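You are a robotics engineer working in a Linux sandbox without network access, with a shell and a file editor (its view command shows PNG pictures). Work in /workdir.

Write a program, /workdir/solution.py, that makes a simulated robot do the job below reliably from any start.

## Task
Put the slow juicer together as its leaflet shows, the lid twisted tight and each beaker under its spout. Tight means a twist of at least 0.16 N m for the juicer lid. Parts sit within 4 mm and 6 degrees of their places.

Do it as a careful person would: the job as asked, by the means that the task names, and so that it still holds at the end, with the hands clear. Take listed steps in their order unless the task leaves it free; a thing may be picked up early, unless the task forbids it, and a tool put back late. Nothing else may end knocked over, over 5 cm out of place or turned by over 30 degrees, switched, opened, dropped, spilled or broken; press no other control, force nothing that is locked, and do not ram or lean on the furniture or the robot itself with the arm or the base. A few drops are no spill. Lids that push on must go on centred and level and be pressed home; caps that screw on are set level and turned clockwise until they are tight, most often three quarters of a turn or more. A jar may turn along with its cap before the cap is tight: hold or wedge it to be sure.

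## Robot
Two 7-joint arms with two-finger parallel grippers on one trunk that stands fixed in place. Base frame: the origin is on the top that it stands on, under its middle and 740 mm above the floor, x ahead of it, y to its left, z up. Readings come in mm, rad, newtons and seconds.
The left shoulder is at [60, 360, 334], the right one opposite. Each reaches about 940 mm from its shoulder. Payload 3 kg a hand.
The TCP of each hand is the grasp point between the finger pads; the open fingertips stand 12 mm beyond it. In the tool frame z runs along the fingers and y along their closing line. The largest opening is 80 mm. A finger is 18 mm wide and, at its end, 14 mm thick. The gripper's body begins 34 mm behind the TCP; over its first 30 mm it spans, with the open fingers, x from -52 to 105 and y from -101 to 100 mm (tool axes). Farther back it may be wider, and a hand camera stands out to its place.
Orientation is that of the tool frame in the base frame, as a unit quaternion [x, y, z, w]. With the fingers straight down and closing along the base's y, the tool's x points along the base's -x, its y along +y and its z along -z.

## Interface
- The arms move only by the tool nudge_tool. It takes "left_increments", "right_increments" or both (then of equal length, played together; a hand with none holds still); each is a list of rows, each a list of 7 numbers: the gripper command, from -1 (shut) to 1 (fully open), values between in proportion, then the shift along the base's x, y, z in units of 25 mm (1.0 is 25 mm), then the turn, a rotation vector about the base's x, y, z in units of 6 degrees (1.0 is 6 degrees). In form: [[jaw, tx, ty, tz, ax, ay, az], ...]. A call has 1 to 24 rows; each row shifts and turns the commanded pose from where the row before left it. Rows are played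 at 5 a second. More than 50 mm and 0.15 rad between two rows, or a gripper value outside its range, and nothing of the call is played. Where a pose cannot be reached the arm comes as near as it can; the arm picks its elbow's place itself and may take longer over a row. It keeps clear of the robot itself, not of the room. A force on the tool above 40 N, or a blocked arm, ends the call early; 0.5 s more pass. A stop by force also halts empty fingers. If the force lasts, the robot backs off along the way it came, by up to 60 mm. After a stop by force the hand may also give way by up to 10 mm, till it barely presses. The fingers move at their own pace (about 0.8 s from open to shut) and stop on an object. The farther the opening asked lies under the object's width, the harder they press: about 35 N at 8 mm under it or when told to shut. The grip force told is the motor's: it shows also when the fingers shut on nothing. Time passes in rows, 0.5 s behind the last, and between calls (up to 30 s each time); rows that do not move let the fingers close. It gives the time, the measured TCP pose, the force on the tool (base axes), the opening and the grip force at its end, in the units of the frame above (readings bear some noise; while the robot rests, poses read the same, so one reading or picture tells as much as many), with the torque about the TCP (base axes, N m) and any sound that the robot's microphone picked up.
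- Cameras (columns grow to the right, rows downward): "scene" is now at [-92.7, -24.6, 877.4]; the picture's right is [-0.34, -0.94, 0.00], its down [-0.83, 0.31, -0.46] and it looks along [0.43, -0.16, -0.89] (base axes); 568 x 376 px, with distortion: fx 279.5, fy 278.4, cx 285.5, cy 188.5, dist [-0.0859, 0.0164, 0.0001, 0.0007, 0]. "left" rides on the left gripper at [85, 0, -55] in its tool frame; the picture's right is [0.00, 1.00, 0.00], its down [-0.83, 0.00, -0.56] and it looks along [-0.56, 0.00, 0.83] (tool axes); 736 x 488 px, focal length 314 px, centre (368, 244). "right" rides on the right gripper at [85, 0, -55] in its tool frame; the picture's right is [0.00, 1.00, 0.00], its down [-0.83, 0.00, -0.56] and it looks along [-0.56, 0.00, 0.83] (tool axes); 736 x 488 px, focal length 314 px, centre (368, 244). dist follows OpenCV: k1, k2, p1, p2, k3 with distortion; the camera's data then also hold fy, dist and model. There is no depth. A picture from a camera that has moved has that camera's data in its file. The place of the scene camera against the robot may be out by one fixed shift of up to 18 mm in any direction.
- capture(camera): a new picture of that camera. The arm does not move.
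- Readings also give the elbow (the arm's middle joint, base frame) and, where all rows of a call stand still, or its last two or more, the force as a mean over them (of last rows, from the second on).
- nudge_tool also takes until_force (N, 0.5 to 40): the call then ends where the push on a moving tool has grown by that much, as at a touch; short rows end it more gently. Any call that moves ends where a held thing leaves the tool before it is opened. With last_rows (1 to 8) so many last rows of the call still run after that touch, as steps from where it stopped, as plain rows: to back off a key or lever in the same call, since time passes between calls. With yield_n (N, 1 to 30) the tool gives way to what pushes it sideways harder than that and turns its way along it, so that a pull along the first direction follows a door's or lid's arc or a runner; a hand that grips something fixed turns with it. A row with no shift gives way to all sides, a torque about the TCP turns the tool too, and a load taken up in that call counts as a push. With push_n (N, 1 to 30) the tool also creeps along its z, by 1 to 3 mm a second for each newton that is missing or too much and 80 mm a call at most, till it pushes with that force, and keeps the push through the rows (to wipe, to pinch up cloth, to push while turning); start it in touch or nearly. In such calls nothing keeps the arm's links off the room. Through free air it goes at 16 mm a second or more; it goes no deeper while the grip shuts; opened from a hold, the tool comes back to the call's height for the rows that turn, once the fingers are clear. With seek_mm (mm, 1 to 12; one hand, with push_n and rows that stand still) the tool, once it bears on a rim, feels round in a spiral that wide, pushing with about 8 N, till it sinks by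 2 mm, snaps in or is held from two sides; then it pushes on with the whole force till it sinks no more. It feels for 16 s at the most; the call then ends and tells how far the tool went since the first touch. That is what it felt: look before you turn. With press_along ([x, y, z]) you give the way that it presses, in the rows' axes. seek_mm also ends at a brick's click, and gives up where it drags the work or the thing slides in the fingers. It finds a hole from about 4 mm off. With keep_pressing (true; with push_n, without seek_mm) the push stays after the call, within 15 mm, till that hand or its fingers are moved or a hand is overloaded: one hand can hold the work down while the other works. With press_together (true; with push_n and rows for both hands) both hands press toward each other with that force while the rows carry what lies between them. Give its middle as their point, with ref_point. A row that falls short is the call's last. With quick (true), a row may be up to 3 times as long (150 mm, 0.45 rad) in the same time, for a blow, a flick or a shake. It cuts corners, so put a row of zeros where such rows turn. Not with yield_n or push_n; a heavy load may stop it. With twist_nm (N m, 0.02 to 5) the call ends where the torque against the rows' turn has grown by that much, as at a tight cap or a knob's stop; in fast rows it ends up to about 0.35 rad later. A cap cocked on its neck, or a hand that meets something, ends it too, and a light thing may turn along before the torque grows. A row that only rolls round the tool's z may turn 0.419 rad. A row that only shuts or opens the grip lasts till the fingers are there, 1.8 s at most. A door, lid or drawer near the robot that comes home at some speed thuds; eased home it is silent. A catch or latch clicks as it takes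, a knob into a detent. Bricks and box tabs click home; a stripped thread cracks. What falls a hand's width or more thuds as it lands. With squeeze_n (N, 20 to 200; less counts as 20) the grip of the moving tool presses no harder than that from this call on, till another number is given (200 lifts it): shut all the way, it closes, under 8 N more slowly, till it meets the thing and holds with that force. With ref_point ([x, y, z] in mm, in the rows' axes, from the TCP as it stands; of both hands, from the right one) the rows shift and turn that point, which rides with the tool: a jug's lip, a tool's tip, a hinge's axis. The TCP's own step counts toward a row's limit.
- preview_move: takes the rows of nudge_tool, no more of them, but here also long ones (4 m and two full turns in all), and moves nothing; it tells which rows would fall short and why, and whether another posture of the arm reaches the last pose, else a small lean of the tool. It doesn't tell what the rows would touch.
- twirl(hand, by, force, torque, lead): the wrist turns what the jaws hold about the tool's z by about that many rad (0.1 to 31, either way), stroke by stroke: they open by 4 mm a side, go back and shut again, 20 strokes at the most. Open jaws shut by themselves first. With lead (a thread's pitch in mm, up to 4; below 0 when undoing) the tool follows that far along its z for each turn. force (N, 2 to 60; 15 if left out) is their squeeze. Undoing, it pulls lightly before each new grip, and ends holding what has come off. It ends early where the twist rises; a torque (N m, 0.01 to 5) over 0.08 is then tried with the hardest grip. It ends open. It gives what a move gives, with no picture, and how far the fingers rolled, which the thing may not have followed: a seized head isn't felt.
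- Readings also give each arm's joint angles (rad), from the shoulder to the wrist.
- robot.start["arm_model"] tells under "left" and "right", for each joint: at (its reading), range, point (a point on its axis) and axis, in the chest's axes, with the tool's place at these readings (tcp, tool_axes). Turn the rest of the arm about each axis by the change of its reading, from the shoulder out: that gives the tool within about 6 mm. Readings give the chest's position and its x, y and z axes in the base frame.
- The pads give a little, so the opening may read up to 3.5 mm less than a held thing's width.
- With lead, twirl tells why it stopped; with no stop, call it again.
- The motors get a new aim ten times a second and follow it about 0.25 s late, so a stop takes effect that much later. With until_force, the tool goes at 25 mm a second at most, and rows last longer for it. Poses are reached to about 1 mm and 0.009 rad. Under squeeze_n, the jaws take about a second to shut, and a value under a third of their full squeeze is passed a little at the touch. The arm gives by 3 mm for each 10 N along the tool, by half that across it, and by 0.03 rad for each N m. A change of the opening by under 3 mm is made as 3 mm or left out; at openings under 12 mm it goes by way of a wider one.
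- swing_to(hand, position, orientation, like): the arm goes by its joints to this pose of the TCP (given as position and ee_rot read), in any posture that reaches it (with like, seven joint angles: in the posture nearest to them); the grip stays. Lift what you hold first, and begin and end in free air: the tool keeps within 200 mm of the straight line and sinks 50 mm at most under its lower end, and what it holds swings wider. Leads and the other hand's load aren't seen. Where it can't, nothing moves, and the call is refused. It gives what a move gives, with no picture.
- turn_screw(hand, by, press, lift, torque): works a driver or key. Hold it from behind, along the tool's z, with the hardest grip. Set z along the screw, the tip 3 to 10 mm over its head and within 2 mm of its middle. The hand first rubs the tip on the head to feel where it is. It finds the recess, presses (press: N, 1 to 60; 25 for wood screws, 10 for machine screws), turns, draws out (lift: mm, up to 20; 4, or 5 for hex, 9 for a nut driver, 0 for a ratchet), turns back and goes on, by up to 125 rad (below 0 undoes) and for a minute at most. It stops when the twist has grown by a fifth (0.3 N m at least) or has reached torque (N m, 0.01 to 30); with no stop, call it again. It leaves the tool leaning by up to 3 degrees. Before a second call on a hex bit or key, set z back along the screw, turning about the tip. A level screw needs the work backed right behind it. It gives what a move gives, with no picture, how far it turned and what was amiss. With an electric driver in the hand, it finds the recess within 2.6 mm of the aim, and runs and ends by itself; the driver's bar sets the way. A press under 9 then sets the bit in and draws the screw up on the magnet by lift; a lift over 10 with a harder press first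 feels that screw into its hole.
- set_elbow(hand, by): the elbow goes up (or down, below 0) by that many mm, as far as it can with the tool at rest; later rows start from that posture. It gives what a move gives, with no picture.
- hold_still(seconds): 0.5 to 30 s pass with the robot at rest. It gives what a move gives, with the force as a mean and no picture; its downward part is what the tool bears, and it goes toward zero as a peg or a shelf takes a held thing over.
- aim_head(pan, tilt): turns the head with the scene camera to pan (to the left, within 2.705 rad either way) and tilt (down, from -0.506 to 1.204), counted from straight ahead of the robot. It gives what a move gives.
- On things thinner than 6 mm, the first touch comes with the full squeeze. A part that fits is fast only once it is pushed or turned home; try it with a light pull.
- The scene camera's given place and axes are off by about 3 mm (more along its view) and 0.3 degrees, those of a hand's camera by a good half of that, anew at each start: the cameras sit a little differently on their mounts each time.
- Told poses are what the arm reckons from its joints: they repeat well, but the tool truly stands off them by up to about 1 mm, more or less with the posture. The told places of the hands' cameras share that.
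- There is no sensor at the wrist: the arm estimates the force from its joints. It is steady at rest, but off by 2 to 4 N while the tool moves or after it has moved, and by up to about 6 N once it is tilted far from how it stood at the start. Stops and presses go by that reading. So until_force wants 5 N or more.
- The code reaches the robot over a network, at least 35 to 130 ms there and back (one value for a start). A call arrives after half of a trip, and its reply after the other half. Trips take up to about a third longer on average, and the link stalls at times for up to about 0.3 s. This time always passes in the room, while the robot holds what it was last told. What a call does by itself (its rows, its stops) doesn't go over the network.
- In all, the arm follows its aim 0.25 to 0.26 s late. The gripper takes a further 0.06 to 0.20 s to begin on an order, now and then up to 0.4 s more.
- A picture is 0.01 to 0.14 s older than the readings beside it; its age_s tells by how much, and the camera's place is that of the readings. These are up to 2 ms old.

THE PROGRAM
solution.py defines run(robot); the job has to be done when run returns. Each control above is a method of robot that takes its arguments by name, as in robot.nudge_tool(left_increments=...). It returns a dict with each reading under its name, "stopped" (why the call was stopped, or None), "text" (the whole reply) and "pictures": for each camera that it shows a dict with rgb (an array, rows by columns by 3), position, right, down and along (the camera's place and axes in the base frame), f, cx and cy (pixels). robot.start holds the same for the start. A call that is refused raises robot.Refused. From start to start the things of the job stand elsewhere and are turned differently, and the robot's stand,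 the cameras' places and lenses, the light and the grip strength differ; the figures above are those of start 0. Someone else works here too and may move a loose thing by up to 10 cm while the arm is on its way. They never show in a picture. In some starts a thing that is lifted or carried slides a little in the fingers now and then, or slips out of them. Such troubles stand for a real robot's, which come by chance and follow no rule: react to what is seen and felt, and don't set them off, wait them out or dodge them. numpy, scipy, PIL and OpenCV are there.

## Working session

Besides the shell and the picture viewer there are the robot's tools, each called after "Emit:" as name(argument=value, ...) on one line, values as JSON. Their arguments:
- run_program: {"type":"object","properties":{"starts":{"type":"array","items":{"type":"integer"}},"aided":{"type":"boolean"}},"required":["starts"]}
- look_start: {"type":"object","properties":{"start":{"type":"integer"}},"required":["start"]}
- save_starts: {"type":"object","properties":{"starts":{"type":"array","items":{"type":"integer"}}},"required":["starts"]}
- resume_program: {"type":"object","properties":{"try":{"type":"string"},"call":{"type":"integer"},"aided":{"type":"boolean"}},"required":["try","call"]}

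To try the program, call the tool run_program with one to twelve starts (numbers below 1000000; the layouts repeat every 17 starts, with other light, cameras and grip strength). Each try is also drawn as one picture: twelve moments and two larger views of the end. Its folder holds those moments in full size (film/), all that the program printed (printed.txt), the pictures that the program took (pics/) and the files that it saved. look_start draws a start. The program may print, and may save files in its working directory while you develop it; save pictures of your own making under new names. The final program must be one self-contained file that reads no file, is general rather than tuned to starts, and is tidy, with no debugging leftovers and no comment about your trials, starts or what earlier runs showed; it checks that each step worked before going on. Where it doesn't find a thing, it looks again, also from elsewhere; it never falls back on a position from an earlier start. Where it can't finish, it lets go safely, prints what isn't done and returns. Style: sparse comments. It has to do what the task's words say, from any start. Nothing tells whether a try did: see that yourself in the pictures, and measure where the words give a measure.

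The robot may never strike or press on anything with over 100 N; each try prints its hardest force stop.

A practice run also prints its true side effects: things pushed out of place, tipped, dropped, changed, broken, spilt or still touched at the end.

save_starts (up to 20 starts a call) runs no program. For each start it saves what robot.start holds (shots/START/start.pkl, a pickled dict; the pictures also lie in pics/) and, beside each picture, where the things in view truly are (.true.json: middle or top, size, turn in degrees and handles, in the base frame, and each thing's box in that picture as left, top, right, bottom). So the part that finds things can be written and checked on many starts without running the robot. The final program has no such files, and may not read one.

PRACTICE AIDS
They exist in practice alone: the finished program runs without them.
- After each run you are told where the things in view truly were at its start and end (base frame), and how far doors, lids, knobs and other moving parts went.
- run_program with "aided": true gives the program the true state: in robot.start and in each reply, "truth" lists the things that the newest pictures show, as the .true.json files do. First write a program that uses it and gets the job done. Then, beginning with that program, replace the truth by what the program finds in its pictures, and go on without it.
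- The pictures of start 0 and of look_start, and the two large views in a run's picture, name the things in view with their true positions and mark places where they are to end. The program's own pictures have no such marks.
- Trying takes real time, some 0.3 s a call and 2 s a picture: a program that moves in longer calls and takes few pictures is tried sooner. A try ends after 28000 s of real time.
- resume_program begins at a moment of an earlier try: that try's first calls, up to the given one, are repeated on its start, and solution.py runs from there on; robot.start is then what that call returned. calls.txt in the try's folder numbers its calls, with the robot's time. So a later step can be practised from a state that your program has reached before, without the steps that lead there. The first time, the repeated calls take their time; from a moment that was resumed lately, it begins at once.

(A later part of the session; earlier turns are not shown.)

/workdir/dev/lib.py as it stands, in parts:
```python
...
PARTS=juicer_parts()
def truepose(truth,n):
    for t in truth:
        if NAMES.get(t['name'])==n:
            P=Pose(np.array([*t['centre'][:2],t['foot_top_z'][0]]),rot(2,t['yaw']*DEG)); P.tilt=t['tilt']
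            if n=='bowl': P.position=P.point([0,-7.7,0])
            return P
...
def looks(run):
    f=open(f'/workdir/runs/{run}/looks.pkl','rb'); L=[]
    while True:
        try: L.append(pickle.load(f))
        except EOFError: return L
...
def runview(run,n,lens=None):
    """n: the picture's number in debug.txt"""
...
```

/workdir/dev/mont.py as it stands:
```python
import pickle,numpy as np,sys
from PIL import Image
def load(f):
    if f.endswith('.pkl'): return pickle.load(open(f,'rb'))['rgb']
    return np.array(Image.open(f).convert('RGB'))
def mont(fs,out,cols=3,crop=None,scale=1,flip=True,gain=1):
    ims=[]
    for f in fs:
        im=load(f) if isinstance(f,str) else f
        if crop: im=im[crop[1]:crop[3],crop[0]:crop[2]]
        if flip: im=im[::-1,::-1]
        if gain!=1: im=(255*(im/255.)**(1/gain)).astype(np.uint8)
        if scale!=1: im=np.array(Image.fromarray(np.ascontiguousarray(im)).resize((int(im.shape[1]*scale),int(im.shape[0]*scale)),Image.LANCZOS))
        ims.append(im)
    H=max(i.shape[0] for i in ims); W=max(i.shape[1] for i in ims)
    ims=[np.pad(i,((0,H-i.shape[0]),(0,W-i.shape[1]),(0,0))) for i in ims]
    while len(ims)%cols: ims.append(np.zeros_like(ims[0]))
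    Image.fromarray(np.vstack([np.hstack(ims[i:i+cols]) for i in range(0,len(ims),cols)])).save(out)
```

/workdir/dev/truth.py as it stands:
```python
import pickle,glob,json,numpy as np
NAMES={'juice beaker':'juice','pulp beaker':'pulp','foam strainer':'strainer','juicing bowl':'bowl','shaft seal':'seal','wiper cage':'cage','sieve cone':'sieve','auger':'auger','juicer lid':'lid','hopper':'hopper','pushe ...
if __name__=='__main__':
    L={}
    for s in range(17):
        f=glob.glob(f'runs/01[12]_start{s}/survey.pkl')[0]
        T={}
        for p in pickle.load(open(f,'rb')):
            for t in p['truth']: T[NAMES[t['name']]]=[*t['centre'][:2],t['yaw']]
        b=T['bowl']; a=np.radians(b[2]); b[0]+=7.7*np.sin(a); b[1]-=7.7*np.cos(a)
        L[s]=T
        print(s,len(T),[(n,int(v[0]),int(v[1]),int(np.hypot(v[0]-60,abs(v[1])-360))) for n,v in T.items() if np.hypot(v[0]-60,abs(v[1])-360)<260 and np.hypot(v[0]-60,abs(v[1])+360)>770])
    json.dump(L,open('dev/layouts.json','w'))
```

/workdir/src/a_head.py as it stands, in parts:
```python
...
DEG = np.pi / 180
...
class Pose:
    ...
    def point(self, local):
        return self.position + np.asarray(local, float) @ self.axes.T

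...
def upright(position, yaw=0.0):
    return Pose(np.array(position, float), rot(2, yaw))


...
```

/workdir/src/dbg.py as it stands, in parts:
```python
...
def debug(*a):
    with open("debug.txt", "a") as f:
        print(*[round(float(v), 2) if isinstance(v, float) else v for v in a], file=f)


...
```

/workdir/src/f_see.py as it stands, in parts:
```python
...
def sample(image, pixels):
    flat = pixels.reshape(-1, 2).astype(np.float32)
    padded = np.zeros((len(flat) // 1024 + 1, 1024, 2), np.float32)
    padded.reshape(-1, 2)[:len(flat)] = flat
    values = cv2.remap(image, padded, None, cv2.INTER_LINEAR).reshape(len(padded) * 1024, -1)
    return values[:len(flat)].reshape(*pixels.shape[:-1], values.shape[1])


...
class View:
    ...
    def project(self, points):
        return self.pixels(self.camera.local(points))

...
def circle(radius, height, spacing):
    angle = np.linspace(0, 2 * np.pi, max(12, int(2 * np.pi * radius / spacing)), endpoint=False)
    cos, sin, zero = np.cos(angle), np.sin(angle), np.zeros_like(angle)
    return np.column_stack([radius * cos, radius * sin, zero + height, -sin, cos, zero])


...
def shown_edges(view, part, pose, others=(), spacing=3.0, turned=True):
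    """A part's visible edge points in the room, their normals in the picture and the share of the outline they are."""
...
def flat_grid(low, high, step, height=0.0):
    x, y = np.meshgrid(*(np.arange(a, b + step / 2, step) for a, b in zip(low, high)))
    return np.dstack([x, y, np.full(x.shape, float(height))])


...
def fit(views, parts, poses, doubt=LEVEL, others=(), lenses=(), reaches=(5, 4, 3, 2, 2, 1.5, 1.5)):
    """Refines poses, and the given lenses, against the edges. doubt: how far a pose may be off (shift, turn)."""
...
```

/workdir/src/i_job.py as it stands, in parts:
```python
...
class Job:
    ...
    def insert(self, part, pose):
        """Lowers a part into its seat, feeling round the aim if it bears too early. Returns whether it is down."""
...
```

Emit:
run_program(starts=[9,2,4,10], aided=true)

```text
start 9: the program ran to its end; ended at 618 s after 402 calls; force stops 0; side effects: none; picture: runs/029_start9/film.png
truly, at the start (base frame, mm): juicer base middle [372.0, 15.0, 67.0], turned -90.0 degrees; juice beaker middle [453.0, 451.0, 38.0], turned -166.0 degrees; foam strainer middle [252.0, 244.0, 12.0], turned -64.0 degrees; pulp beaker middle [298.0, 500.0, 40.0], turned 53.0 degrees; shaft seal middle [191.0, 65.0, 5.0], turned 130.0 degrees; wiper cage middle [285.0, 364.0, 29.0], turned -80.0 degrees; pusher middle [334.0, -416.0, 41.0], turned 32.0 degrees; sieve cone middle [175.0, -60.0, 35.0], turned -168.0 degrees; auger middle [183.0, -276.0, 37.0], turned 20.0 degrees; juicing bowl middle [457.0, 280.0, 25.0], turned -90.0 degrees; hopper middle [277.0, -259.0, 18.0], turned 2.0 degrees; juicer lid middle [600.0, -23.0, 46.0], turned 73.0 degrees; juicer leaflet middle [636.0, 285.0, 133.0], turned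 -90.0 degrees
truly, at the end (base frame, mm): juicer base middle [372.0, 15.0, 67.0], turned -90.0 degrees; juice beaker middle [372.0, -87.0, 45.0], turned 103.0 degrees; foam strainer middle [372.0, -87.0, 79.0], turned -49.0 degrees; pulp beaker middle [371.0, 118.0, 47.0], turned 112.0 degrees; shaft seal middle [372.0, 16.0, 109.0], turned -7.0 degrees; wiper cage middle [372.0, 16.0, 133.0], turned 89.0 degrees; pusher middle [371.0, 16.0, 231.0], turned 107.0 degrees; sieve cone middle [372.0, 16.0, 139.0], turned -109.0 degrees; auger middle [372.0, 15.0, 151.0], turned -153.0 degrees; juicing bowl middle [380.0, 16.0, 125.0], turned -92.0 degrees; hopper middle [372.0, 16.0, 234.0], turned 62.0 degrees; juicer lid middle [372.0, 16.0, 186.0], turned -19.0 degrees
juice: it has been moved; trying again
the juicer is assembled

start 2: the program ran to its end; ended at 568 s after 396 calls; force stops 0; side effects: none; picture: runs/029_start2/film.png
truly, at the start (base frame, mm): juicer base middle [459.0, -40.0, 67.0], turned 6.0 degrees; juice beaker middle [415.0, 419.0, 38.0], turned -35.0 degrees; foam strainer middle [373.0, 517.0, 12.0], turned -100.0 degrees; pulp beaker middle [263.0, 415.0, 40.0], turned 73.0 degrees; shaft seal middle [233.0, -9.0, 5.0], turned -20.0 degrees; wiper cage middle [95.0, 192.0, 29.0], turned 27.0 degrees; pusher middle [336.0, -419.0, 41.0], turned 116.0 degrees; sieve cone middle [229.0, -293.0, 35.0], turned -88.0 degrees; auger middle [185.0, -159.0, 37.0], turned 167.0 degrees; juicing bowl middle [413.0, 199.0, 25.0], turned -111.0 degrees; hopper middle [458.0, -464.0, 18.0], turned -12.0 degrees; juicer lid middle [517.0, -274.0, 46.0], turned 125.0 degrees; juicer leaflet middle [636.0, 285.0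, 133.0], turned -90.0 degrees
truly, at the end (base frame, mm): juicer base middle [459.0, -40.0, 67.0], turned 6.0 degrees; juice beaker middle [563.0, -28.0, 45.0], turned -179.0 degrees; foam strainer middle [564.0, -28.0, 79.0], turned 115.0 degrees; pulp beaker middle [356.0, -52.0, 47.0], turned -71.0 degrees; shaft seal middle [458.0, -39.0, 109.0], turned -14.0 degrees; wiper cage middle [459.0, -38.0, 133.0], turned 7.0 degrees; pusher middle [458.0, -40.0, 231.0], turned 3.0 degrees; sieve cone middle [458.0, -40.0, 139.0], turned -40.0 degrees; auger middle [459.0, -39.0, 151.0], turned -175.0 degrees; juicing bowl middle [457.0, -32.0, 125.0], turned 5.0 degrees; hopper middle [457.0, -40.0, 234.0], turned 116.0 degrees; juicer lid middle [458.0, -40.0, 186.0], turned 114.0 degrees
seal: it slipped out of the fingers; trying again
the juicer is assembled

start 4: the program ran to its end; ended at 631 s after 449 calls; force stops 0; side effects: none; picture: runs/029_start4/film.png
truly, at the start (base frame, mm): juicer base middle [409.0, -72.0, 67.0], turned -97.0 degrees; juice beaker middle [462.0, 340.0, 38.0], turned 77.0 degrees; foam strainer middle [310.0, 442.0, 12.0], turned 172.0 degrees; pulp beaker middle [378.0, 330.0, 40.0], turned -90.0 degrees; shaft seal middle [272.0, 352.0, 5.0], turned -11.0 degrees; wiper cage middle [187.0, 203.0, 29.0], turned 67.0 degrees; pusher middle [302.0, -318.0, 41.0], turned 175.0 degrees; sieve cone middle [216.0, -100.0, 35.0], turned 64.0 degrees; auger middle [301.0, -399.0, 37.0], turned -106.0 degrees; juicing bowl middle [393.0, 207.0, 25.0], turned 176.0 degrees; hopper middle [474.0, -546.0, 18.0], turned -109.0 degrees; juicer lid middle [430.0, -332.0, 46.0], turned 106.0 degrees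; juicer leaflet middle [636.0, 185.0, 133.0], turned -90.0 degrees
truly, at the end (base frame, mm): juicer base middle [409.0, -72.0, 67.0], turned -97.0 degrees; juice beaker middle [395.0, -175.0, 45.0], turned 144.0 degrees; foam strainer middle [395.0, -176.0, 79.0], turned -131.0 degrees; pulp beaker middle [422.0, 30.0, 47.0], turned 68.0 degrees; shaft seal middle [409.0, -72.0, 109.0], turned -132.0 degrees; wiper cage middle [410.0, -73.0, 133.0], turned 83.0 degrees; pusher middle [410.0, -71.0, 231.0], turned -72.0 degrees; sieve cone middle [409.0, -74.0, 139.0], turned 116.0 degrees; auger middle [408.0, -71.0, 151.0], turned 143.0 degrees; juicing bowl middle [417.0, -72.0, 125.0], turned -99.0 degrees; hopper middle [410.0, -71.0, 234.0], turned -33.0 degrees; juicer lid middle [410.0, -71.0, 186.0], turned 22.0 degrees
strainer: a swing of the left arm stopped (left hand): the arm was blocked (hand on something outside); the commanded pose is now the measured one; trying again
seal: it slipped out of the fingers; trying again
hopper: it has been moved; trying again
the juicer is assembled

start 10: the program ran to its end; ended at 601 s after 420 calls; force stops 0; side effects: none; picture: runs/029_start10/film.png
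truly, at the start (base frame, mm): juicer base middle [408.0, -181.0, 67.0], turned 90.0 degrees; juice beaker middle [433.0, 309.0, 38.0], turned 66.0 degrees; foam strainer middle [174.0, 237.0, 12.0], turned -49.0 degrees; pulp beaker middle [278.0, 295.0, 40.0], turned 151.0 degrees; shaft seal middle [224.0, -75.0, 5.0], turned -157.0 degrees; wiper cage middle [231.0, 90.0, 29.0], turned -116.0 degrees; pusher middle [252.0, -290.0, 41.0], turned 144.0 degrees; sieve cone middle [248.0, -195.0, 35.0], turned -93.0 degrees; auger middle [271.0, -559.0, 37.0], turned 160.0 degrees; juicing bowl middle [440.0, 90.0, 25.0], turned -90.0 degrees; hopper middle [538.0, -629.0, 18.0], turned 13.0 degrees; juicer lid middle [441.0, -464.0, 46.0], turned -167.0 degrees; juicer leaflet middle [621.0, 91.0, 133.0], turned -90.0 degrees
truly, at the end (base frame, mm): juicer base middle [408.0, -181.0, 67.0], turned 90.0 degrees; juice beaker middle [410.0, -77.0, 45.0], turned 50.0 degrees; foam strainer middle [411.0, -77.0, 79.0], turned 97.0 degrees; pulp beaker middle [407.0, -286.0, 47.0], turned 105.0 degrees; shaft seal middle [409.0, -180.0, 109.0], turned 144.0 degrees; wiper cage middle [411.0, -180.0, 133.0], turned -89.0 degrees; pusher middle [408.0, -181.0, 231.0], turned -129.0 degrees; sieve cone middle [411.0, -180.0, 139.0], turned -91.0 degrees; auger middle [409.0, -181.0, 151.0], turned -90.0 degrees; juicing bowl middle [401.0, -182.0, 125.0], turned 88.0 degrees; hopper middle [409.0, -181.0, 234.0], turned 41.0 degrees; juicer lid middle [409.0, -182.0, 186.0], turned 162.0 degrees
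strainer: it has been moved; trying again
strainer: it has been moved; trying again
the juicer is assembled
```

View /workdir/runs/029_start9/film.png

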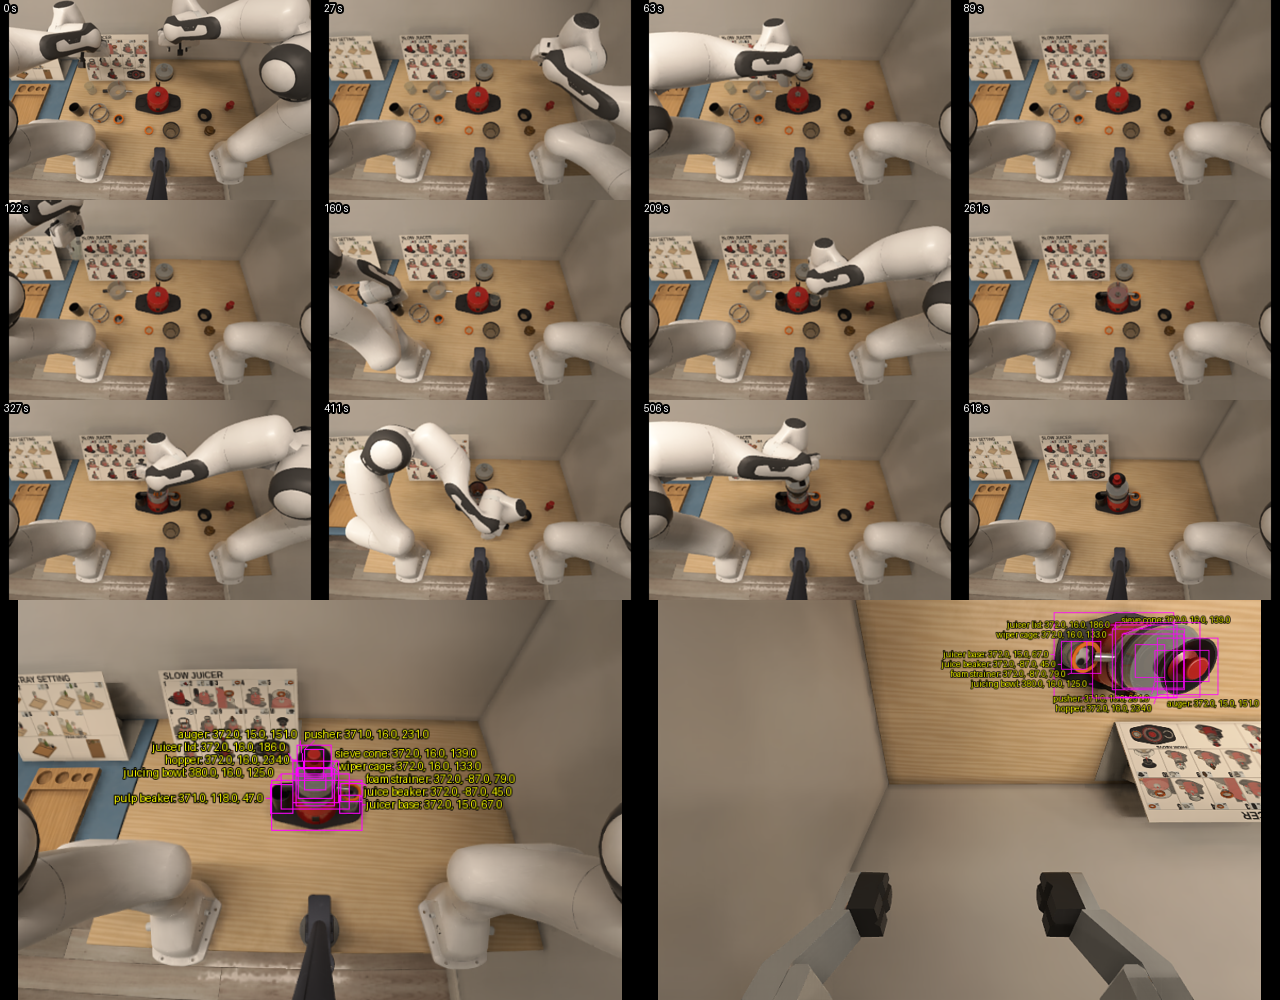

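```bash
cd /workdir && cat > dev/brief.sh <<'E'
#!/bin/bash
for r in "$@"; do echo "== $r"; grep -v "^ " runs/$r/debug.txt | grep -v "^closed\|^twist" | cut -c1-170 | sed "s/('truly', array//"; done
E
chmod +x dev/brief.sh; awk '/PLAN auger/{f=1} f' runs/029_start9/debug.txt | grep -v "spot" | cut -c1-150
```

```text
PLAN auger left 1 -30.0 0.94 [  0.   0. 140.] [210. -24.   0.] 379.1
closed across 23.4 23.4
  73 hold auger err [ 0.1 -0.8  0.1] 0.58 [-0.4 -0.5 -0.3]
  74 hold auger err [0.1 0.4 0.1] 0.48 [-0.1 -1.2  0. ]
lowered auger [ 0.3  0.5 -0.5] [-0.2 -2.6  2. ] True
PLAN auger left 0 0.0 0.77 [  0.   0. 140.] None 417.7
closed across 23.4 23.1
  78 hold auger err [ 0.3 -0.  -0.5] 0.58 [ 0.8 -1.  -0.5]
  79 hold auger err [ 0.7 -0.  -0.2] 0.54 [-0.2  0.3  0.4]
  80 hold auger err [-0.   0.1 -0.1] 0.54 [-0.2  0.   0.2]
lowered auger [ 0.3 -0.5 13.8] [-2.3 -1.2  1.9] True
lowered auger [-0.  -0.5 12.4] [-0.7 -1.9 -0.3] True
lowered auger [-0.3 -0.3 -0.1] [-0.9 -2.5  1.7] True
lowered auger [ 0.4 -0.1 -0.3] [ 0.3 -2.1  2.7] True
lowered auger [ 0.3 -0.1 -0.1] [-0.9 -2.4  1.2] True
lowered auger [-0.  -0.5 -0.2] [ 0.3 -1.8  2.8] True
  81 seated auger err [-0.2 -0.4  0. ] 0.54
PLACE auger [ 0.3 -0.2  0. ] 0.0 0.0 True ('truly', array([0., 0., 0.]), -63.0)
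PLAN lid left 0 0.0 0.87 [  0.   0. 140.] None 483.7
closed across 42.6 43.7
  85 hold lid err [ 0.1 -0.3 -0.6] 0.47 [ 0.1 -0.3 -0.1]
  86 hold lid err [ 0.2 -0.6 -0.1] 0.45 [ 0.1 -0.3 -0.2]
  87 hold lid err [ 0.2  0.2 -0.6] 0.45 [-0.5  0.1  0. ]
lowered lid [1.  0.4 3. ] [-0.8 -0.8  2.5] True
twist 20.0 0.01 0.4 [ 0.1 -3.   3.1] [371.9  15.8 220.2]
twist 40.0 0.07 0.9 [-0.6 -1.4  5.6] [371.8  16.  219.7]
twist 60.0 0.03 1.3 [-1.9 -2.5  3.7] [371.8  16.2 219.3]
twist 80.0 0.08 1.5 [ 0.2 -0.7  4.2] [371.6  16.2 219.1]
twist 100.0 0.0 2.0 [ 0.3 -2.6  3.1] [371.7  16.2 218.6]
twist 120.0 0.06 2.6 [-0.2  0.   4.6] [371.7  16.  218. ]
twist 140.0 0.06 3.1 [-1.6 -0.7  4.5] [371.7  16.  217.5]
twist 148.0 0.03 2.9 [ 0.6 -1.5  0.3] [371.7  16.3 217.7]
twist 168.0 0.25 3.4 [-0.8 -2.4  2.2] [371.8  16.3 217.2]
twist 176.0 0.3 3.7 [-0.4 -3.1  2.1] [371.8  16.3 216.9]
twist 184.0 0.73 3.8 [ 0.1 -1.9  2.2] [371.9  16.3 216.8]
twist 192.0 0.4 3.7 [ 2.9 -1.4  1.1] [371.9  16.3 216.9]
  88 seated lid err [ 0.  -0.3  0. ] 0.62
PLACE lid [-0.8  0.1 -0. ] 0.0 0.0 True ('truly', array([-1.,  0.,  0.]), 71.0)
PLAN hopper left 0 0.0 1.17 [  0.   0. 140.] None 536.1
closed inside 8.8 8.6
  92 hold hopper err [ 0.6 -0.3 -0.7] 0.6 [ 1.  -0.1 -0.2]
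  93 hold hopper err [ 0.1 -0.5 -0. ] 0.6 [-0.3 -0.3  0.5]
  94 hold hopper err [ 0.3 -0.  -0.2] 0.59 [ 0.3 -0.1 -0.4]
lowered hopper [0.2 0.3 5.3] [ 0.4 -1.9  2.4] True
  95 seated hopper err [-0.3  0.4  0. ] 0.57
PLACE hopper [-1.1 -0.2 -0. ] 0.0 0.0 True ('truly', array([-1.,  0.,  0.]), 152.0)
PLAN pusher left 0 15.0 1.36 [  0.   0. 140.] None 576.0
closed across 29.2 29.4
  99 hold pusher err [-0.8 -1.  -0.2] 0.61 [ 0.2 -0.1 -0.2]
  100 hold pusher err [-0.1 -0.9 -0.3] 0.55 [-0.5 -0.5 -0.1]
  101 hold pusher err [ 0.7 -0.3 -0.2] 0.54 [-0.2  0.6 -0.1]
lowered pusher [-0.5  0.4 -0.2] [-2.2 -1.6  2.4] True
  102 seated pusher err [ 0.6  0.1 -1. ] 0.67
PLACE pusher [-1.4 -0.8  0. ] 0.0 0.0 True ('truly', array([-1., -1.,  1.]), -163.0)
```

```bash
cd /workdir && for s in 2 4 10; do echo == $s; grep "PLACE\|TROUBLE\|MOVED\|barred\|refused\|differs\|no route\|stopped" runs/029_start$s/debug.txt | cut -c1-170 | sed "s/('truly', array//"; done; awk '/PLAN juice/{f=1} /PLAN strainer/{f=0} f' runs/029_start10/debug.txt | cut -c1-120
```

```text
== 2
PLACE juice [2.8 0.8 0. ] 0.0 0.0 True ([2.7, 1.1, 0. ]), 175.0)
PLACE pulp [-0.4 -0.7  0. ] 0.0 0.0 True ([-1.7, -1.2,  0. ]), -77.0)
PLACE strainer [3.1 0.7 0. ] 0.0 0.0 True ([3.7, 1. , 0. ]), 109.0)
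PLACE bowl [ 0.   0.5 -0. ] 0.0 0.13 True ([0.1, 1.4, 0. ]), 1.0)
TROUBLE seal it slipped out of the fingers
PLACE seal [-0.3  0.6 -0. ] 0.0 0.0 True ([0.1, 1. , 0.5]), -17.0)
PLACE cage [ 1.5  2.1 -0. ] 0.0 2.3 True ([2.3, 2.8, 0. ]), 3.0)
PLACE sieve [ 0.4  0.5 -0. ] 0.0 0.0 True ([1.1, 0.9, 0. ]), -44.0)
PLACE auger [-0.4  0.4 -0. ] 0.0 0.0 True ([0.1, 1. , 0. ]), 179.0)
PLACE lid [-0.8  0.2 -0. ] 0.0 0.0 True ([-1. ,  0.1,  0. ]), 108.0)
PLACE hopper [-1.4 -0.5 -0. ] 0.0 0.0 True ([-2. ,  0.2,  0. ]), 110.0)
PLACE pusher [-0.5 -0.3  0. ] 0.0 0.0 True ([-1. ,  0.1,  1. ]), -3.0)
== 4
PLACE juice [ 0.6 -0.2  0. ] 0.0 0.0 True ([ 0.9, -1.5,  0. ]), -119.0)
PLACE pulp [-0.4 -0.6  0. ] 0.0 0.0 True ([-0.8,  0.5,  0. ]), 165.0)
refused left [ 0.5 -0.3 -0.6  2.8  2.5 -0.4  0.7] [ 0.3 -0.2  0.   2.4  1.3  0.3 -0.5] [593.4 196.8 390.2]
refused left [ 0.4 -0.3 -0.3  2.6  1.9 -0.1  0.1] [ 0.3 -0.2  0.   2.4  1.3  0.3 -0.5] [593.4 196.8 390.2]
TROUBLE strainer a swing of the left arm stopped (left hand): the arm was blocked (hand on something outside); the commanded pose is now the measured one
PLACE strainer [ 1.8  0.1 -0. ] 0.0 0.0 True ([ 2.9, -1.2,  0. ]), -34.0)
PLACE bowl [-1.2 -0.4 -0. ] 0.0 -0.31 True ([-1. ,  0.2,  0. ]), 0.0)
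TROUBLE seal it slipped out of the fingers
PLACE seal [-0.7 -0.5  0. ] 0.0 0.0 True ([ 0.1, -1. ,  0.5]), -37.0)
PLACE cage [-1.6  0.5 -0. ] 0.0 0.09 True ([-1.1,  0.9,  0. ]), 179.0)
PLACE sieve [-0.7 -0.1 -0. ] 0.0 0.0 True ([0., 0., 0.]), -148.0)
PLACE auger [-1.1 -0.7  0. ] 0.0 0.0 True ([-0.9, -1.1,  0. ]), -120.0)
PLACE lid [-1.3  0.4 -0. ] 0.0 0.0 True ([-1.1,  0.9,  0. ]), 119.0)
MOVED hopper [ 473.8 -546.7    0. ] [ 404.8 -531.5    0. ] 0.6
TROUBLE hopper it has been moved
PLACE hopper [-1.   0.7 -0. ] 0.0 0.0 True ([-1.1,  0.9,  0. ]), 64.0)
PLACE pusher [-1.1  0.7  2.4] 0.57 0.0 True ([-1.1,  0.9,  1. ]), 25.0)
== 10
PLACE juice [ 1.6 -0.4  0. ] 0.0 0.0 True ([ 2., -2.,  0.]), -40.0)
PLACE pulp [-2.9  0.9  0. ] 0.0 0.0 True ([-3.,  1.,  0.]), 15.0)
MOVED strainer [173.2 238.5  -0. ] [200.6 244.3   0. ] 0.81
TROUBLE strainer it has been moved
MOVED strainer [200.6 244.4   0. ] [261.4 257.    0. ] 0.8
TROUBLE strainer it has been moved
PLACE strainer [ 1.5 -0.6  0. ] 0.0 0.0 True ([ 2., -3.,  0.]), 7.0)
PLACE bowl [-0.4  0.5  0. ] 0.0 -0.53 True ([-0.1,  0.3,  0. ]), -1.0)
PLACE seal [ 0.2 -0.3 -0. ] 0.0 0.0 True ([ 0. , -1. ,  0.5]), 51.0)
PLACE cage [ 0.2  0.4 -0. ] 0.0 0.77 True ([ 0., -1.,  0.]), -180.0)
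PLACE sieve [ 0.4  0.  -0. ] 0.0 0.0 True ([ 0., -1.,  0.]), 177.0)
refused right [ 1.1  0.6 -1.7  2.5  0.4  1.6  0.4] [ 0.7  0.1 -0.8  2.1  0.4  1.6 -0.1] [ 488.4 -334.4  290.4]
PLACE auger [-0.5  0.2  0. ] 0.0 0.0 True ([ 0., -1.,  0.]), -180.0)
PLACE lid [-1.4 -0.2 -0. ] 0.0 0.0 True ([-1., -1.,  0.]), 72.0)
PLACE hopper [-1.  -0.5 -0. ] 0.0 0.0 True ([-1., -1.,  0.]), -49.0)
PLACE pusher [-0.6  0.5  0. ] 0.0 0.0 True ([0., 0., 1.]), 141.0)
PLAN juice left 0 0.0 0.41 [  0.   0. 140.] None 83.2
  19 spot juice err [0.8 0.6 0. ] 0.52
  20 spot juice err [0.6 0.7 0. ] 0.57
  21 spot juice err [0.3 0.7 0. ] 0.58
closed across 58.5 57.9
  22 hold juice err [ 1.2  0.1 -0.1] 0.41 [1.2 0.2 0.1]
  23 hold juice err [ 1.2 -0.1 -0.1] 0.54 [ 0.   0.5 -0. ]
  23 spot base err [0.9 0.9 0. ] yaw -0.55 0.63
  24 hold juice err [ 1.2 -0.3  0.1] 0.64 [ 0.2 -0.2 -0.2]
  24 spot base err [1.3 1.6 0. ] yaw -0.44 0.45
lowered juice [ 0.4  0.4 -0.3] [-0.4 -0.2  2.1] True
  25 spot base err [0.8 0.6 0. ] yaw -0.56 0.64
  25 seated juice err [0.2 0.2 0. ] 0.64
PLACE juice [ 1.6 -0.4  0. ] 0.0 0.0 True ('truly', array([ 2., -2.,  0.]), -40.0)
PLAN pulp right 0 0.0 1.15 [  0.   0. 140.] None 124.3
  26 spot pulp err [-0.5  0.8 -0. ] 0.67
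  27 spot pulp err [-0.8  0.7  0. ] 0.87
  28 spot pulp err [-0.8  0.5  0. ] 0.79
closed across 58.5 57.0
  29 hold pulp err [-0.3  1.2  0.5] 0.67 [-0.7 -0.1 -0. ]
  30 hold pulp err [0.  0.1 0.2] 0.66 [-0.4 -0.3  0.2]
  30 spot base err [0.9 0.4 0. ] yaw -0.56 0.79
  31 hold pulp err [ 0.6  0.2 -0. ] 0.7 [ 0.1 -0.5  0.3]
  31 spot base err [ 1.  -2.7  0. ] yaw -0.61 0.84
lowered pulp [-0.8  0.4  0.4] [0.3 0.2 1.1] True
  32 spot base err [0.9 0.7 0. ] yaw -0.52 0.61
  32 seated pulp err [0.  0.8 0. ] 0.64
PLACE pulp [-2.9  0.9  0. ] 0.0 0.0 True ('truly', array([-3.,  1.,  0.]), 15.0)
```

```bash
cd /workdir && grep -n "calibrated" -B5 runs/029_start10/debug.txt | cut -c1-170; cat > /tmp/q.py <<'E'
import sys; sys.path.insert(0,'/workdir/dev')
from lib import *
from PIL import Image
run='029_start10'; ims=[]
for n in (11,12,13,14,16,17):
    v=runview(run,n); T=truepose(v.truth,'base'); P,=fit([v],[PARTS['base']],[T])
    g=flat_grid((-160,-60),(160,60),0.45,7.0); im=sample(v.raw.astype(np.float32),v.project(P.point(g)))
    im=(255*(im/255)**.5).astype(np.uint8).copy()
    for s in (1,-1):
        for a in np.arange(0,6.28,.2): cv2.circle(im,(int((160+s*102+29.2*np.cos(a))/.45),int((60+29.2*np.sin(a))/.45)),1,(0,255,0),-1)
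    ims.append(im)
Image.fromarray(np.vstack([np.hstack(ims[i:i+2]) for i in (0,2,4)])).save('/tmp/show.png')
E
python3 /tmp/q.py
```

```text
12-  10 survey juice err [1.1 1.3 0. ]
13-  11 spot base err [0.9 0.3 0. ] yaw -0.56 0.81
14-  12 spot base err [ 2.  -0.1  0. ] yaw -0.78 0.81
15-  13 spot base err [ 0.9 -0.6  0. ] yaw -0.67 0.84
16-  14 spot base err [0.8 0.3 0. ] yaw -0.14 0.84
17:  14 calibrated base err [1.1 0.  0. ] yaw -0.49 4 [ 0.5 -0.  -3.  -0.1 -0.2  0.1]
18-  15 spot base err [1.2 1.  0. ] yaw -0.75 0.79
19-  16 spot base err [1.1 1.2 0. ] yaw -0.83 0.82
20-  17 spot base err [0.9 0.6 0. ] yaw 0.06 0.78
21-  18 spot base err [1.1 0.4 0. ] yaw -0.89 0.82
22:  18 calibrated base err [1.  0.9 0. ] yaw -0.52 4 [ 0.  -0.8  2.9 -0.1  0.   0.1]
```

View /tmp/show.png

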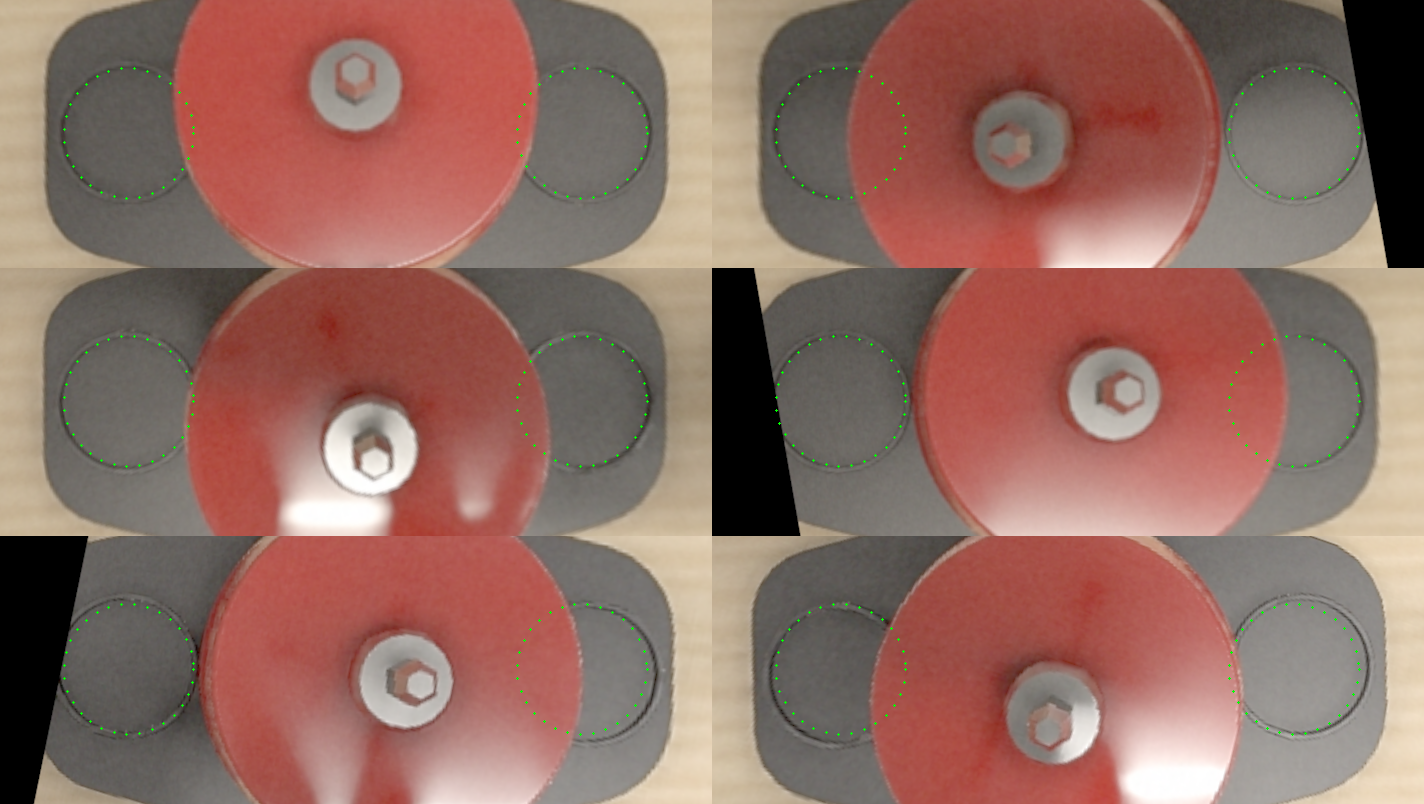

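```bash
cd /workdir && cat > /tmp/q.py <<'E'
import sys; sys.path.insert(0,'/workdir/dev')
from lib import *
from PIL import Image
run='029_start10'; ims=[]
LE={'left':np.array([.5,0,-3,-.1*DEG,-.2*DEG,.1*DEG]),'right':np.array([0,-.8,2.9,-.1*DEG,0,.1*DEG])}
B=PARTS['base']
for n,held in ((23,'juice'),(24,'juice'),(30,'pulp'),(31,'pulp')):
    v=runview(run,n); v.lens.error=LE[v.hand]; T=upright([409,-180.5,0],89.5*DEG); H=replace(PARTS[held],pose=truepose(v.truth,held))
    P,=fit([v],[B],[T],others=[H]); print(n,P.position-T.position,(P.yaw-T.yaw)/DEG)
    pts,_,sh=shown_edges(v,B,T,[H]); print(sh)
    im=(255*(v.raw/255)**.7).astype(np.uint8).copy()
    for u in v.project(pts): cv2.circle(im,(int(u[0]*16),int(u[1]*16)),14,(0,255,0),-1,cv2.LINE_AA,4)
    ims.append(im)
Image.fromarray(np.vstack([np.hstack(ims[i:i+2]) for i in (0,2)])).save('/tmp/show.png')
E
python3 /tmp/q.py
```

```text
23 [-0.2  0.5  0. ] -0.09128845711605986
1.0
24 [ 0.2  1.1 -0. ] 0.028977326130526393
0.37530864197530867
30 [0.  0.1 0. ] 0.06323242074582337
0.46352941176470586
31 [-0.  -0.2  0. ] -0.056817310657325516
0.19801980198019803
```

View /tmp/show.png

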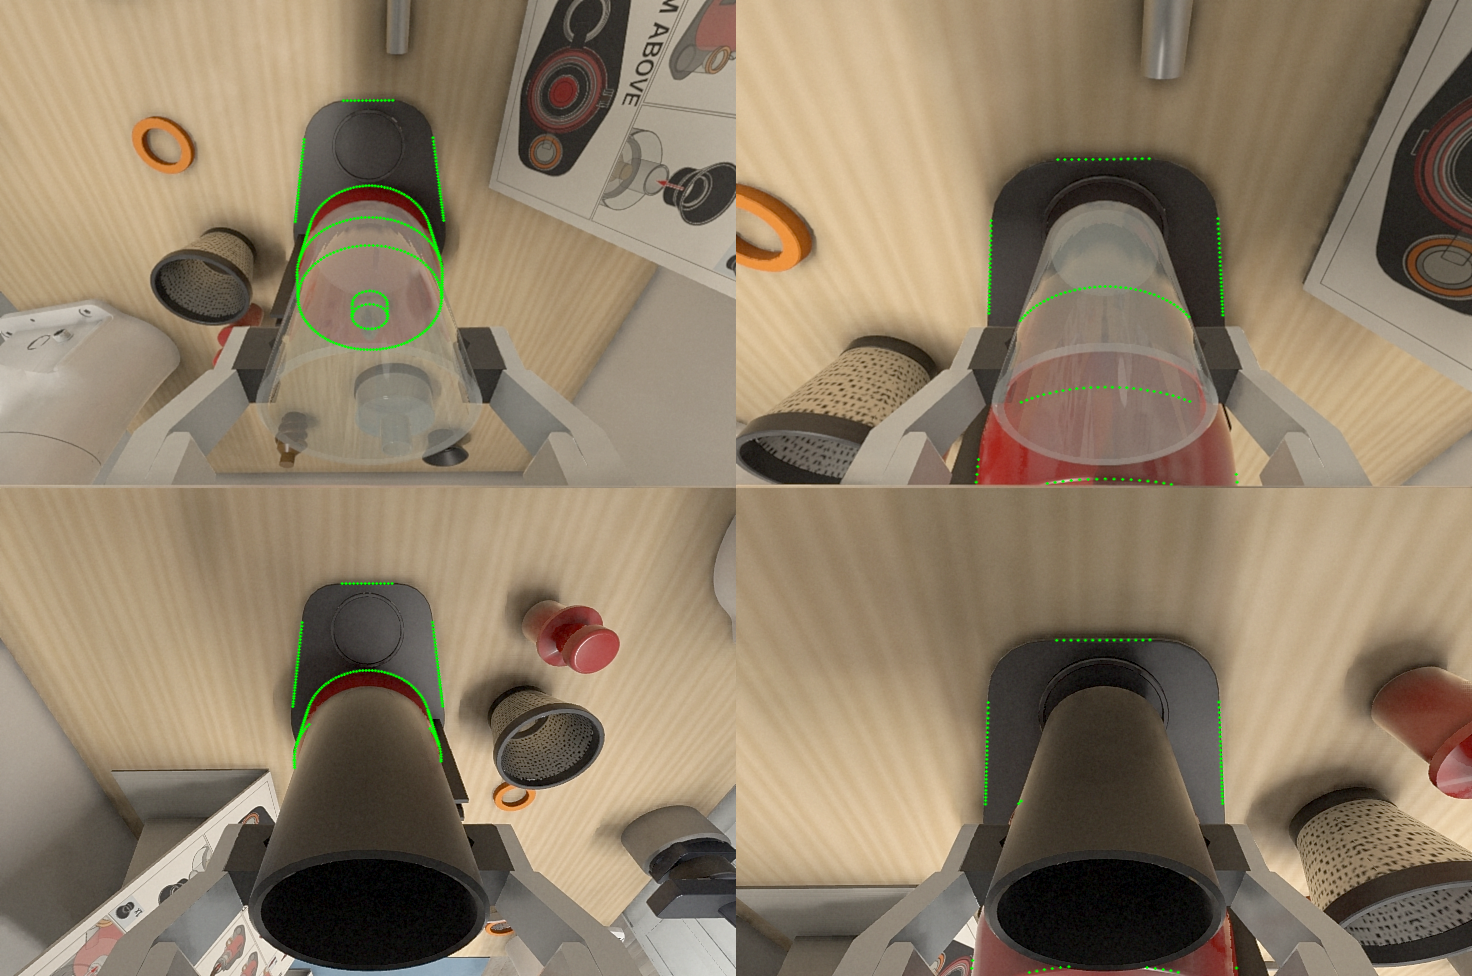

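```bash
cd /workdir && awk '/PLAN seal/{f=1} /PLAN sieve/{f=0} f' runs/029_start2/debug.txt | grep -v "spot base" | cut -c1-130; echo; awk '/PLAN strainer/{f=1} /PLACE strainer/{f=0} f' runs/029_start4/debug.txt | grep -v "spot base"| cut -c1-170 | head -20;  awk '/PLAN seal/{f=1} /PLAN cage/{f=0} f' runs/029_start4/debug.txt | grep -v "spot base" | cut -c1-130
```

```text
PLAN seal right 0 0.0 0.96 [  0.   0. 140.] None 229.5
  47 spot seal err [-1.   0.  -0.5] 0.95
  48 spot seal err [-1.1 -0.2 -0.5] 0.92
  49 spot seal err [-1.1 -0.1 -0.5] 0.83
closed soft 46.3 44.1
  50 hold seal err [ -1.6  -0.9 138.7] lean 2.68 0.19 [-0.7 -0.4  0.1]
TROUBLE seal it slipped out of the fingers
  51 spot seal err [-0.  -0.5 -0.5] 0.97
PLAN seal right 0 0.0 0.96 [  0.   0. 140.] None 252.9
  52 spot seal err [-0.3 -0.1 -0.5] 0.96
  53 spot seal err [-0.6 -0.2 -0.5] 0.93
  54 spot seal err [-0.7  0.1 -0.5] 0.83
closed soft 46.3 46.5
  55 hold seal err [-1.9 -0.9  0.8] 0.6 [-0.4 -0.7 -1. ]
  56 hold seal err [-0.6  0.8 -0.6] tilt 1 0.55 [ 1.4  0.6 -1.9]
  57 hold seal err [-1.  -0.5 -0.1] tilt 1 0.55 [-0.4  0.2 -0. ]
lowered seal [-0.5  0.7 -0.5] [-0.9  0.8 -0.1] True
  58 seated seal err [-0.7  0.2 -0.5] 0.79
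PLACE seal [-0.3  0.6 -0. ] 0.0 0.0 True ('truly', array([0.1, 1. , 0.5]), -17.0)
PLAN cage right 0 -15.0 2.3 [  0.   0. 140.] None 287.9
  59 spot cage err [-0.6  0.3  0. ] yaw -0.32 0.75
  60 spot cage err [-0.5 -0.1 -0. ] yaw -0.25 0.75
  61 spot cage err [-0.3  0.  -0. ] yaw -0.14 0.64
closed inside 70.5 70.3
  62 hold cage err [-0.6  0.3 -0.6] yaw -0.2 0.64 [-0.9 -0.5 -0.7]
  63 hold cage err [-0.7  0.9 -0.4] yaw -0.09 0.6 [-0.1  0.   0.2]
  64 hold cage err [-0.4  0.3 -0.1] yaw -0.06 0.61 [-0.1  0.3 -0.1]
lowered cage [-0.3 -0.4 -0.5] [-0.4  0.8  1.5] True
  65 seated cage err [-0.8 -0.  -0. ] yaw -0.74 0.62
PLACE cage [ 1.5  2.1 -0. ] 0.0 2.3 True ('truly', array([2.3, 2.8, 0. ]), 3.0)

PLAN strainer left 0 15.0 1.94 [  0.   0. 140.] None 167.3
  33 spot strainer err [0.1 0.5 0. ] 0.8
  34 spot strainer err [0.1 0.5 0. ] 0.78
  35 spot strainer err [ 0.1  0.7 -0. ] 0.79
closed across 58.8 58.7
  36 hold strainer err [ 0.   0.6 -0.4] 0.68 [-0.1  0.  -0.4]
refused left [ 0.5 -0.3 -0.6  2.8  2.5 -0.4  0.7] [ 0.3 -0.2  0.   2.4  1.3  0.3 -0.5] [593.4 196.8 390.2]
refused left [ 0.4 -0.3 -0.3  2.6  1.9 -0.1  0.1] [ 0.3 -0.2  0.   2.4  1.3  0.3 -0.5] [593.4 196.8 390.2]
TROUBLE strainer a swing of the left arm stopped (left hand): the arm was blocked (hand on something outside); the commanded pose is now the measured one
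  37 hold strainer err [ 0.7  1.2 -0.3] 0.65 [0.7 1.3 0.2]
lowered strainer [ 1.4 -0.3 -0.4] [-3.2 -0.2  1. ] True
PLAN strainer left 0 0.0 0.87 [  0.   0. 140.] None 221.8
  38 spot strainer err [-0.3  0.2  0. ] 0.8
  39 spot strainer err [0.1 0.4 0. ] 0.82
  40 spot strainer err [ 0.3  0.3 -0. ] 0.77
closed across 58.8 58.7
  41 hold strainer err [-0.3 -0.2 -0.3] 0.67 [-0.4  0.1 -0.2]
  42 hold strainer err [-0.2  1.3 -0.9] 0.65 [-0.2  1.6 -0.4]
  43 hold strainer err [-0.1  0.9 -0.9] 0.67 [ 0.2 -0.3  0.2]
lowered strainer [ 0.4 -1.  -0.3] [ 0.4 -0.1  7.1] False
PLAN seal right 0 0.0 1.33 [  0.   0. 140.] None 291.3
  52 spot seal err [-0.7 -0.3 -0.5] 0.94
  53 spot seal err [-0.4 -0.1 -0.5] 0.93
  54 spot seal err [-0.3 -0.  -0.5] 0.84
closed soft 46.3 46.7
  55 hold seal err [ 0.4 -0.3 -0. ] 0.6 [-0.3 -0.1 -3.1]
  56 hold seal err [  27.3 -221.2  181.8] tilt 180 0.06 [-2.1 -2.2 -3. ]
TROUBLE seal it slipped out of the fingers
  57 spot seal err [  29.5 -219.    -0.5] tilt 180 0.0
  58 spot seal err [  29.5 -219.    -0.5] tilt 180 0.0
  58 found seal err [-0.2 -2.4 -0.5] tilt 180
PLAN seal left 0 0.0 0.74 [  0.   0. 140.] None 320.8
  59 spot seal err [-0.   0.4 -0.5] tilt 180 0.94
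  60 spot seal err [-0.   0.5 -0.5] tilt 180 0.93
  61 spot seal err [-0.   0.9 -0.5] tilt 180 0.84
closed soft 46.3 46.2
  62 hold seal err [0.6 1.  0.5] tilt 180 0.59 [ 0.4 -0.1  0.5]
  63 hold seal err [-0.2  0.1 -0.2] tilt 180 lean 0.33 0.64 [-0.4  0.2 -0.7]
  64 hold seal err [ 0.1  0.4 -0.2] tilt 180 0.65 [ 0.1 -0.4 -0. ]
lowered seal [-0.3 -0.1 -0.5] [-2.1 -0.3  0.4] True
  65 seated seal err [ 0.5  0.7 -0.5] tilt 180 0.78
PLACE seal [-0.7 -0.5  0. ] 0.0 0.0 True ('truly', array([ 0.1, -1. ,  0.5]), -37.0)
```

```bash
cd /workdir && grep -n "" runs/029_start4/calls.txt | sed -n '100,122p' | cut -c1-200; cp solution.py /tmp/keep.py
```

```text
100:100 167.3 s nudge_tool
101:101 175.2 s swing_to
102:102 176.3 s nudge_tool
103:103 177.4 s swing_to
104:104 180.9 s swing_to
105:105 181.9 s swing_to
106:106 183.5 s swing_to
107:107 183.6 s preview_move
108:108 183.6 s capture
109:109 188.1 s nudge_tool
110:110 188.1 s capture
111:111 190.5 s nudge_tool
112:112 190.6 s capture
113:113 192.1 s nudge_tool
114:114 193.6 s nudge_tool
115:115 195.0 s nudge_tool
116:116 195.0 s capture
117:117 197.2 s swing_to
118:118 198.5 s swing_to
119:119 199.6 s swing_to
120:120 202.8 s swing_to
121:121 206.2 s swing_to
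122:122 209.3 s swing_to
```

```bash
cd /workdir && cat > solution.py <<'E'
def run(robot):
    print(robot.start['text'][:700])
E
cat > /tmp/q.py <<'E'
import sys; sys.path.insert(0,'/workdir/dev')
from lib import *
L=looks('029_start4')
for n in (33,36,37): print(n,L[n-1]['time'],{k:v for k,v in L[n-1]['state'].items() if k in('left_position','left_joint angles')})
E
python3 /tmp/q.py
```

```text
33 183.5 {'left_position': [311.3, 442.0, 170.2], 'left_joint angles': [0.452, -0.316, -0.562, 2.815, 2.571, -0.382, 0.66]}
36 195.0 {'left_position': [310.9, 442.3, 170.1], 'left_joint angles': [0.517, -0.333, -0.613, 2.824, 2.519, -0.396, 0.723]}
37 209.3 {'left_position': [269.4, 55.5, 170.0], 'left_joint angles': [0.353, -0.154, 0.574, 2.658, 0.318, 0.855, 0.414]}
```

Emit:
resume_program(try="029_start4", call=120, aided=true)

```text
start 4: the program ran to its end; ended at 202 s after 0 calls; force stops 0; side effects: jc strainer is still touched; picture: runs/030_start4/film.png
truly, at the start (base frame, mm): juicer base middle [409.0, -72.0, 67.0], turned -97.0 degrees; juice beaker middle [462.0, 340.0, 38.0], turned 77.0 degrees; foam strainer middle [310.0, 442.0, 12.0], turned 172.0 degrees; pulp beaker middle [378.0, 330.0, 40.0], turned -90.0 degrees; shaft seal middle [272.0, 352.0, 5.0], turned -11.0 degrees; wiper cage middle [187.0, 203.0, 29.0], turned 67.0 degrees; pusher middle [302.0, -318.0, 41.0], turned 175.0 degrees; sieve cone middle [216.0, -100.0, 35.0], turned 64.0 degrees; auger middle [301.0, -399.0, 37.0], turned -106.0 degrees; juicing bowl middle [393.0, 207.0, 25.0], turned 176.0 degrees; hopper middle [474.0, -546.0, 18.0], turned -109.0 degrees; juicer lid middle [430.0, -332.0, 46.0], turned 106.0 degrees; juicer leaflet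 middle [636.0, 185.0, 133.0], turned -90.0 degrees
truly, at the end (base frame, mm): juicer base middle [409.0, -72.0, 67.0], turned -97.0 degrees; juice beaker middle [395.0, -174.0, 45.0], turned 144.0 degrees; pulp beaker middle [422.0, 30.0, 47.0], turned 68.0 degrees; shaft seal middle [272.0, 352.0, 5.0], turned -11.0 degrees; wiper cage middle [187.0, 203.0, 29.0], turned 67.0 degrees; pusher middle [302.0, -318.0, 41.0], turned 175.0 degrees; sieve cone middle [216.0, -100.0, 35.0], turned 64.0 degrees; auger middle [301.0, -399.0, 37.0], turned -106.0 degrees; juicing bowl middle [393.0, 207.0, 25.0], turned 176.0 degrees; hopper middle [474.0, -546.0, 18.0], turned -109.0 degrees; juicer lid middle [430.0, -332.0, 46.0], turned 106.0 degrees
time: 201.7
left_position: [511.6, 318.7, 626.2]
left_ee_rot: [-0.208, 0.87, -0.446, 0.042]
left_force: [0.9, -3.6, -0.5]
left_torque: [0.4, -0.05, -0.03]
left_opening: 58.7
left_grasp_force: 19.8
left_joint angles: [0.18, -0.463, -0.325, 1.993, 0.771, 1.41, 0.283]
left_elbow: [-5.0, 399.0, 652.1]
right_position: [397.3, -359.9, 671.5]
right_ee_rot: [-0.002, 1.0, -0.001, 0.003]
right_force: [0.4, -0.7, -0.3]
right_torque: [0.25, 0.03, -0.19]
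right_opening: 69.0
right_grasp_force: 0.2
right_joint angles: [-0.019, -0.482, 0.012, 1.653, 0.003, 1.965, -0.01]
right_elbow: [-13.2, -358.1, 651.9]
chest position: [-0.0, 0.2, 334.0]
chest axes: [[1.0, 0.0001, 0.0], [-0.0001, 1.0, 0.0], [0.0, 0.0, 1.0
```

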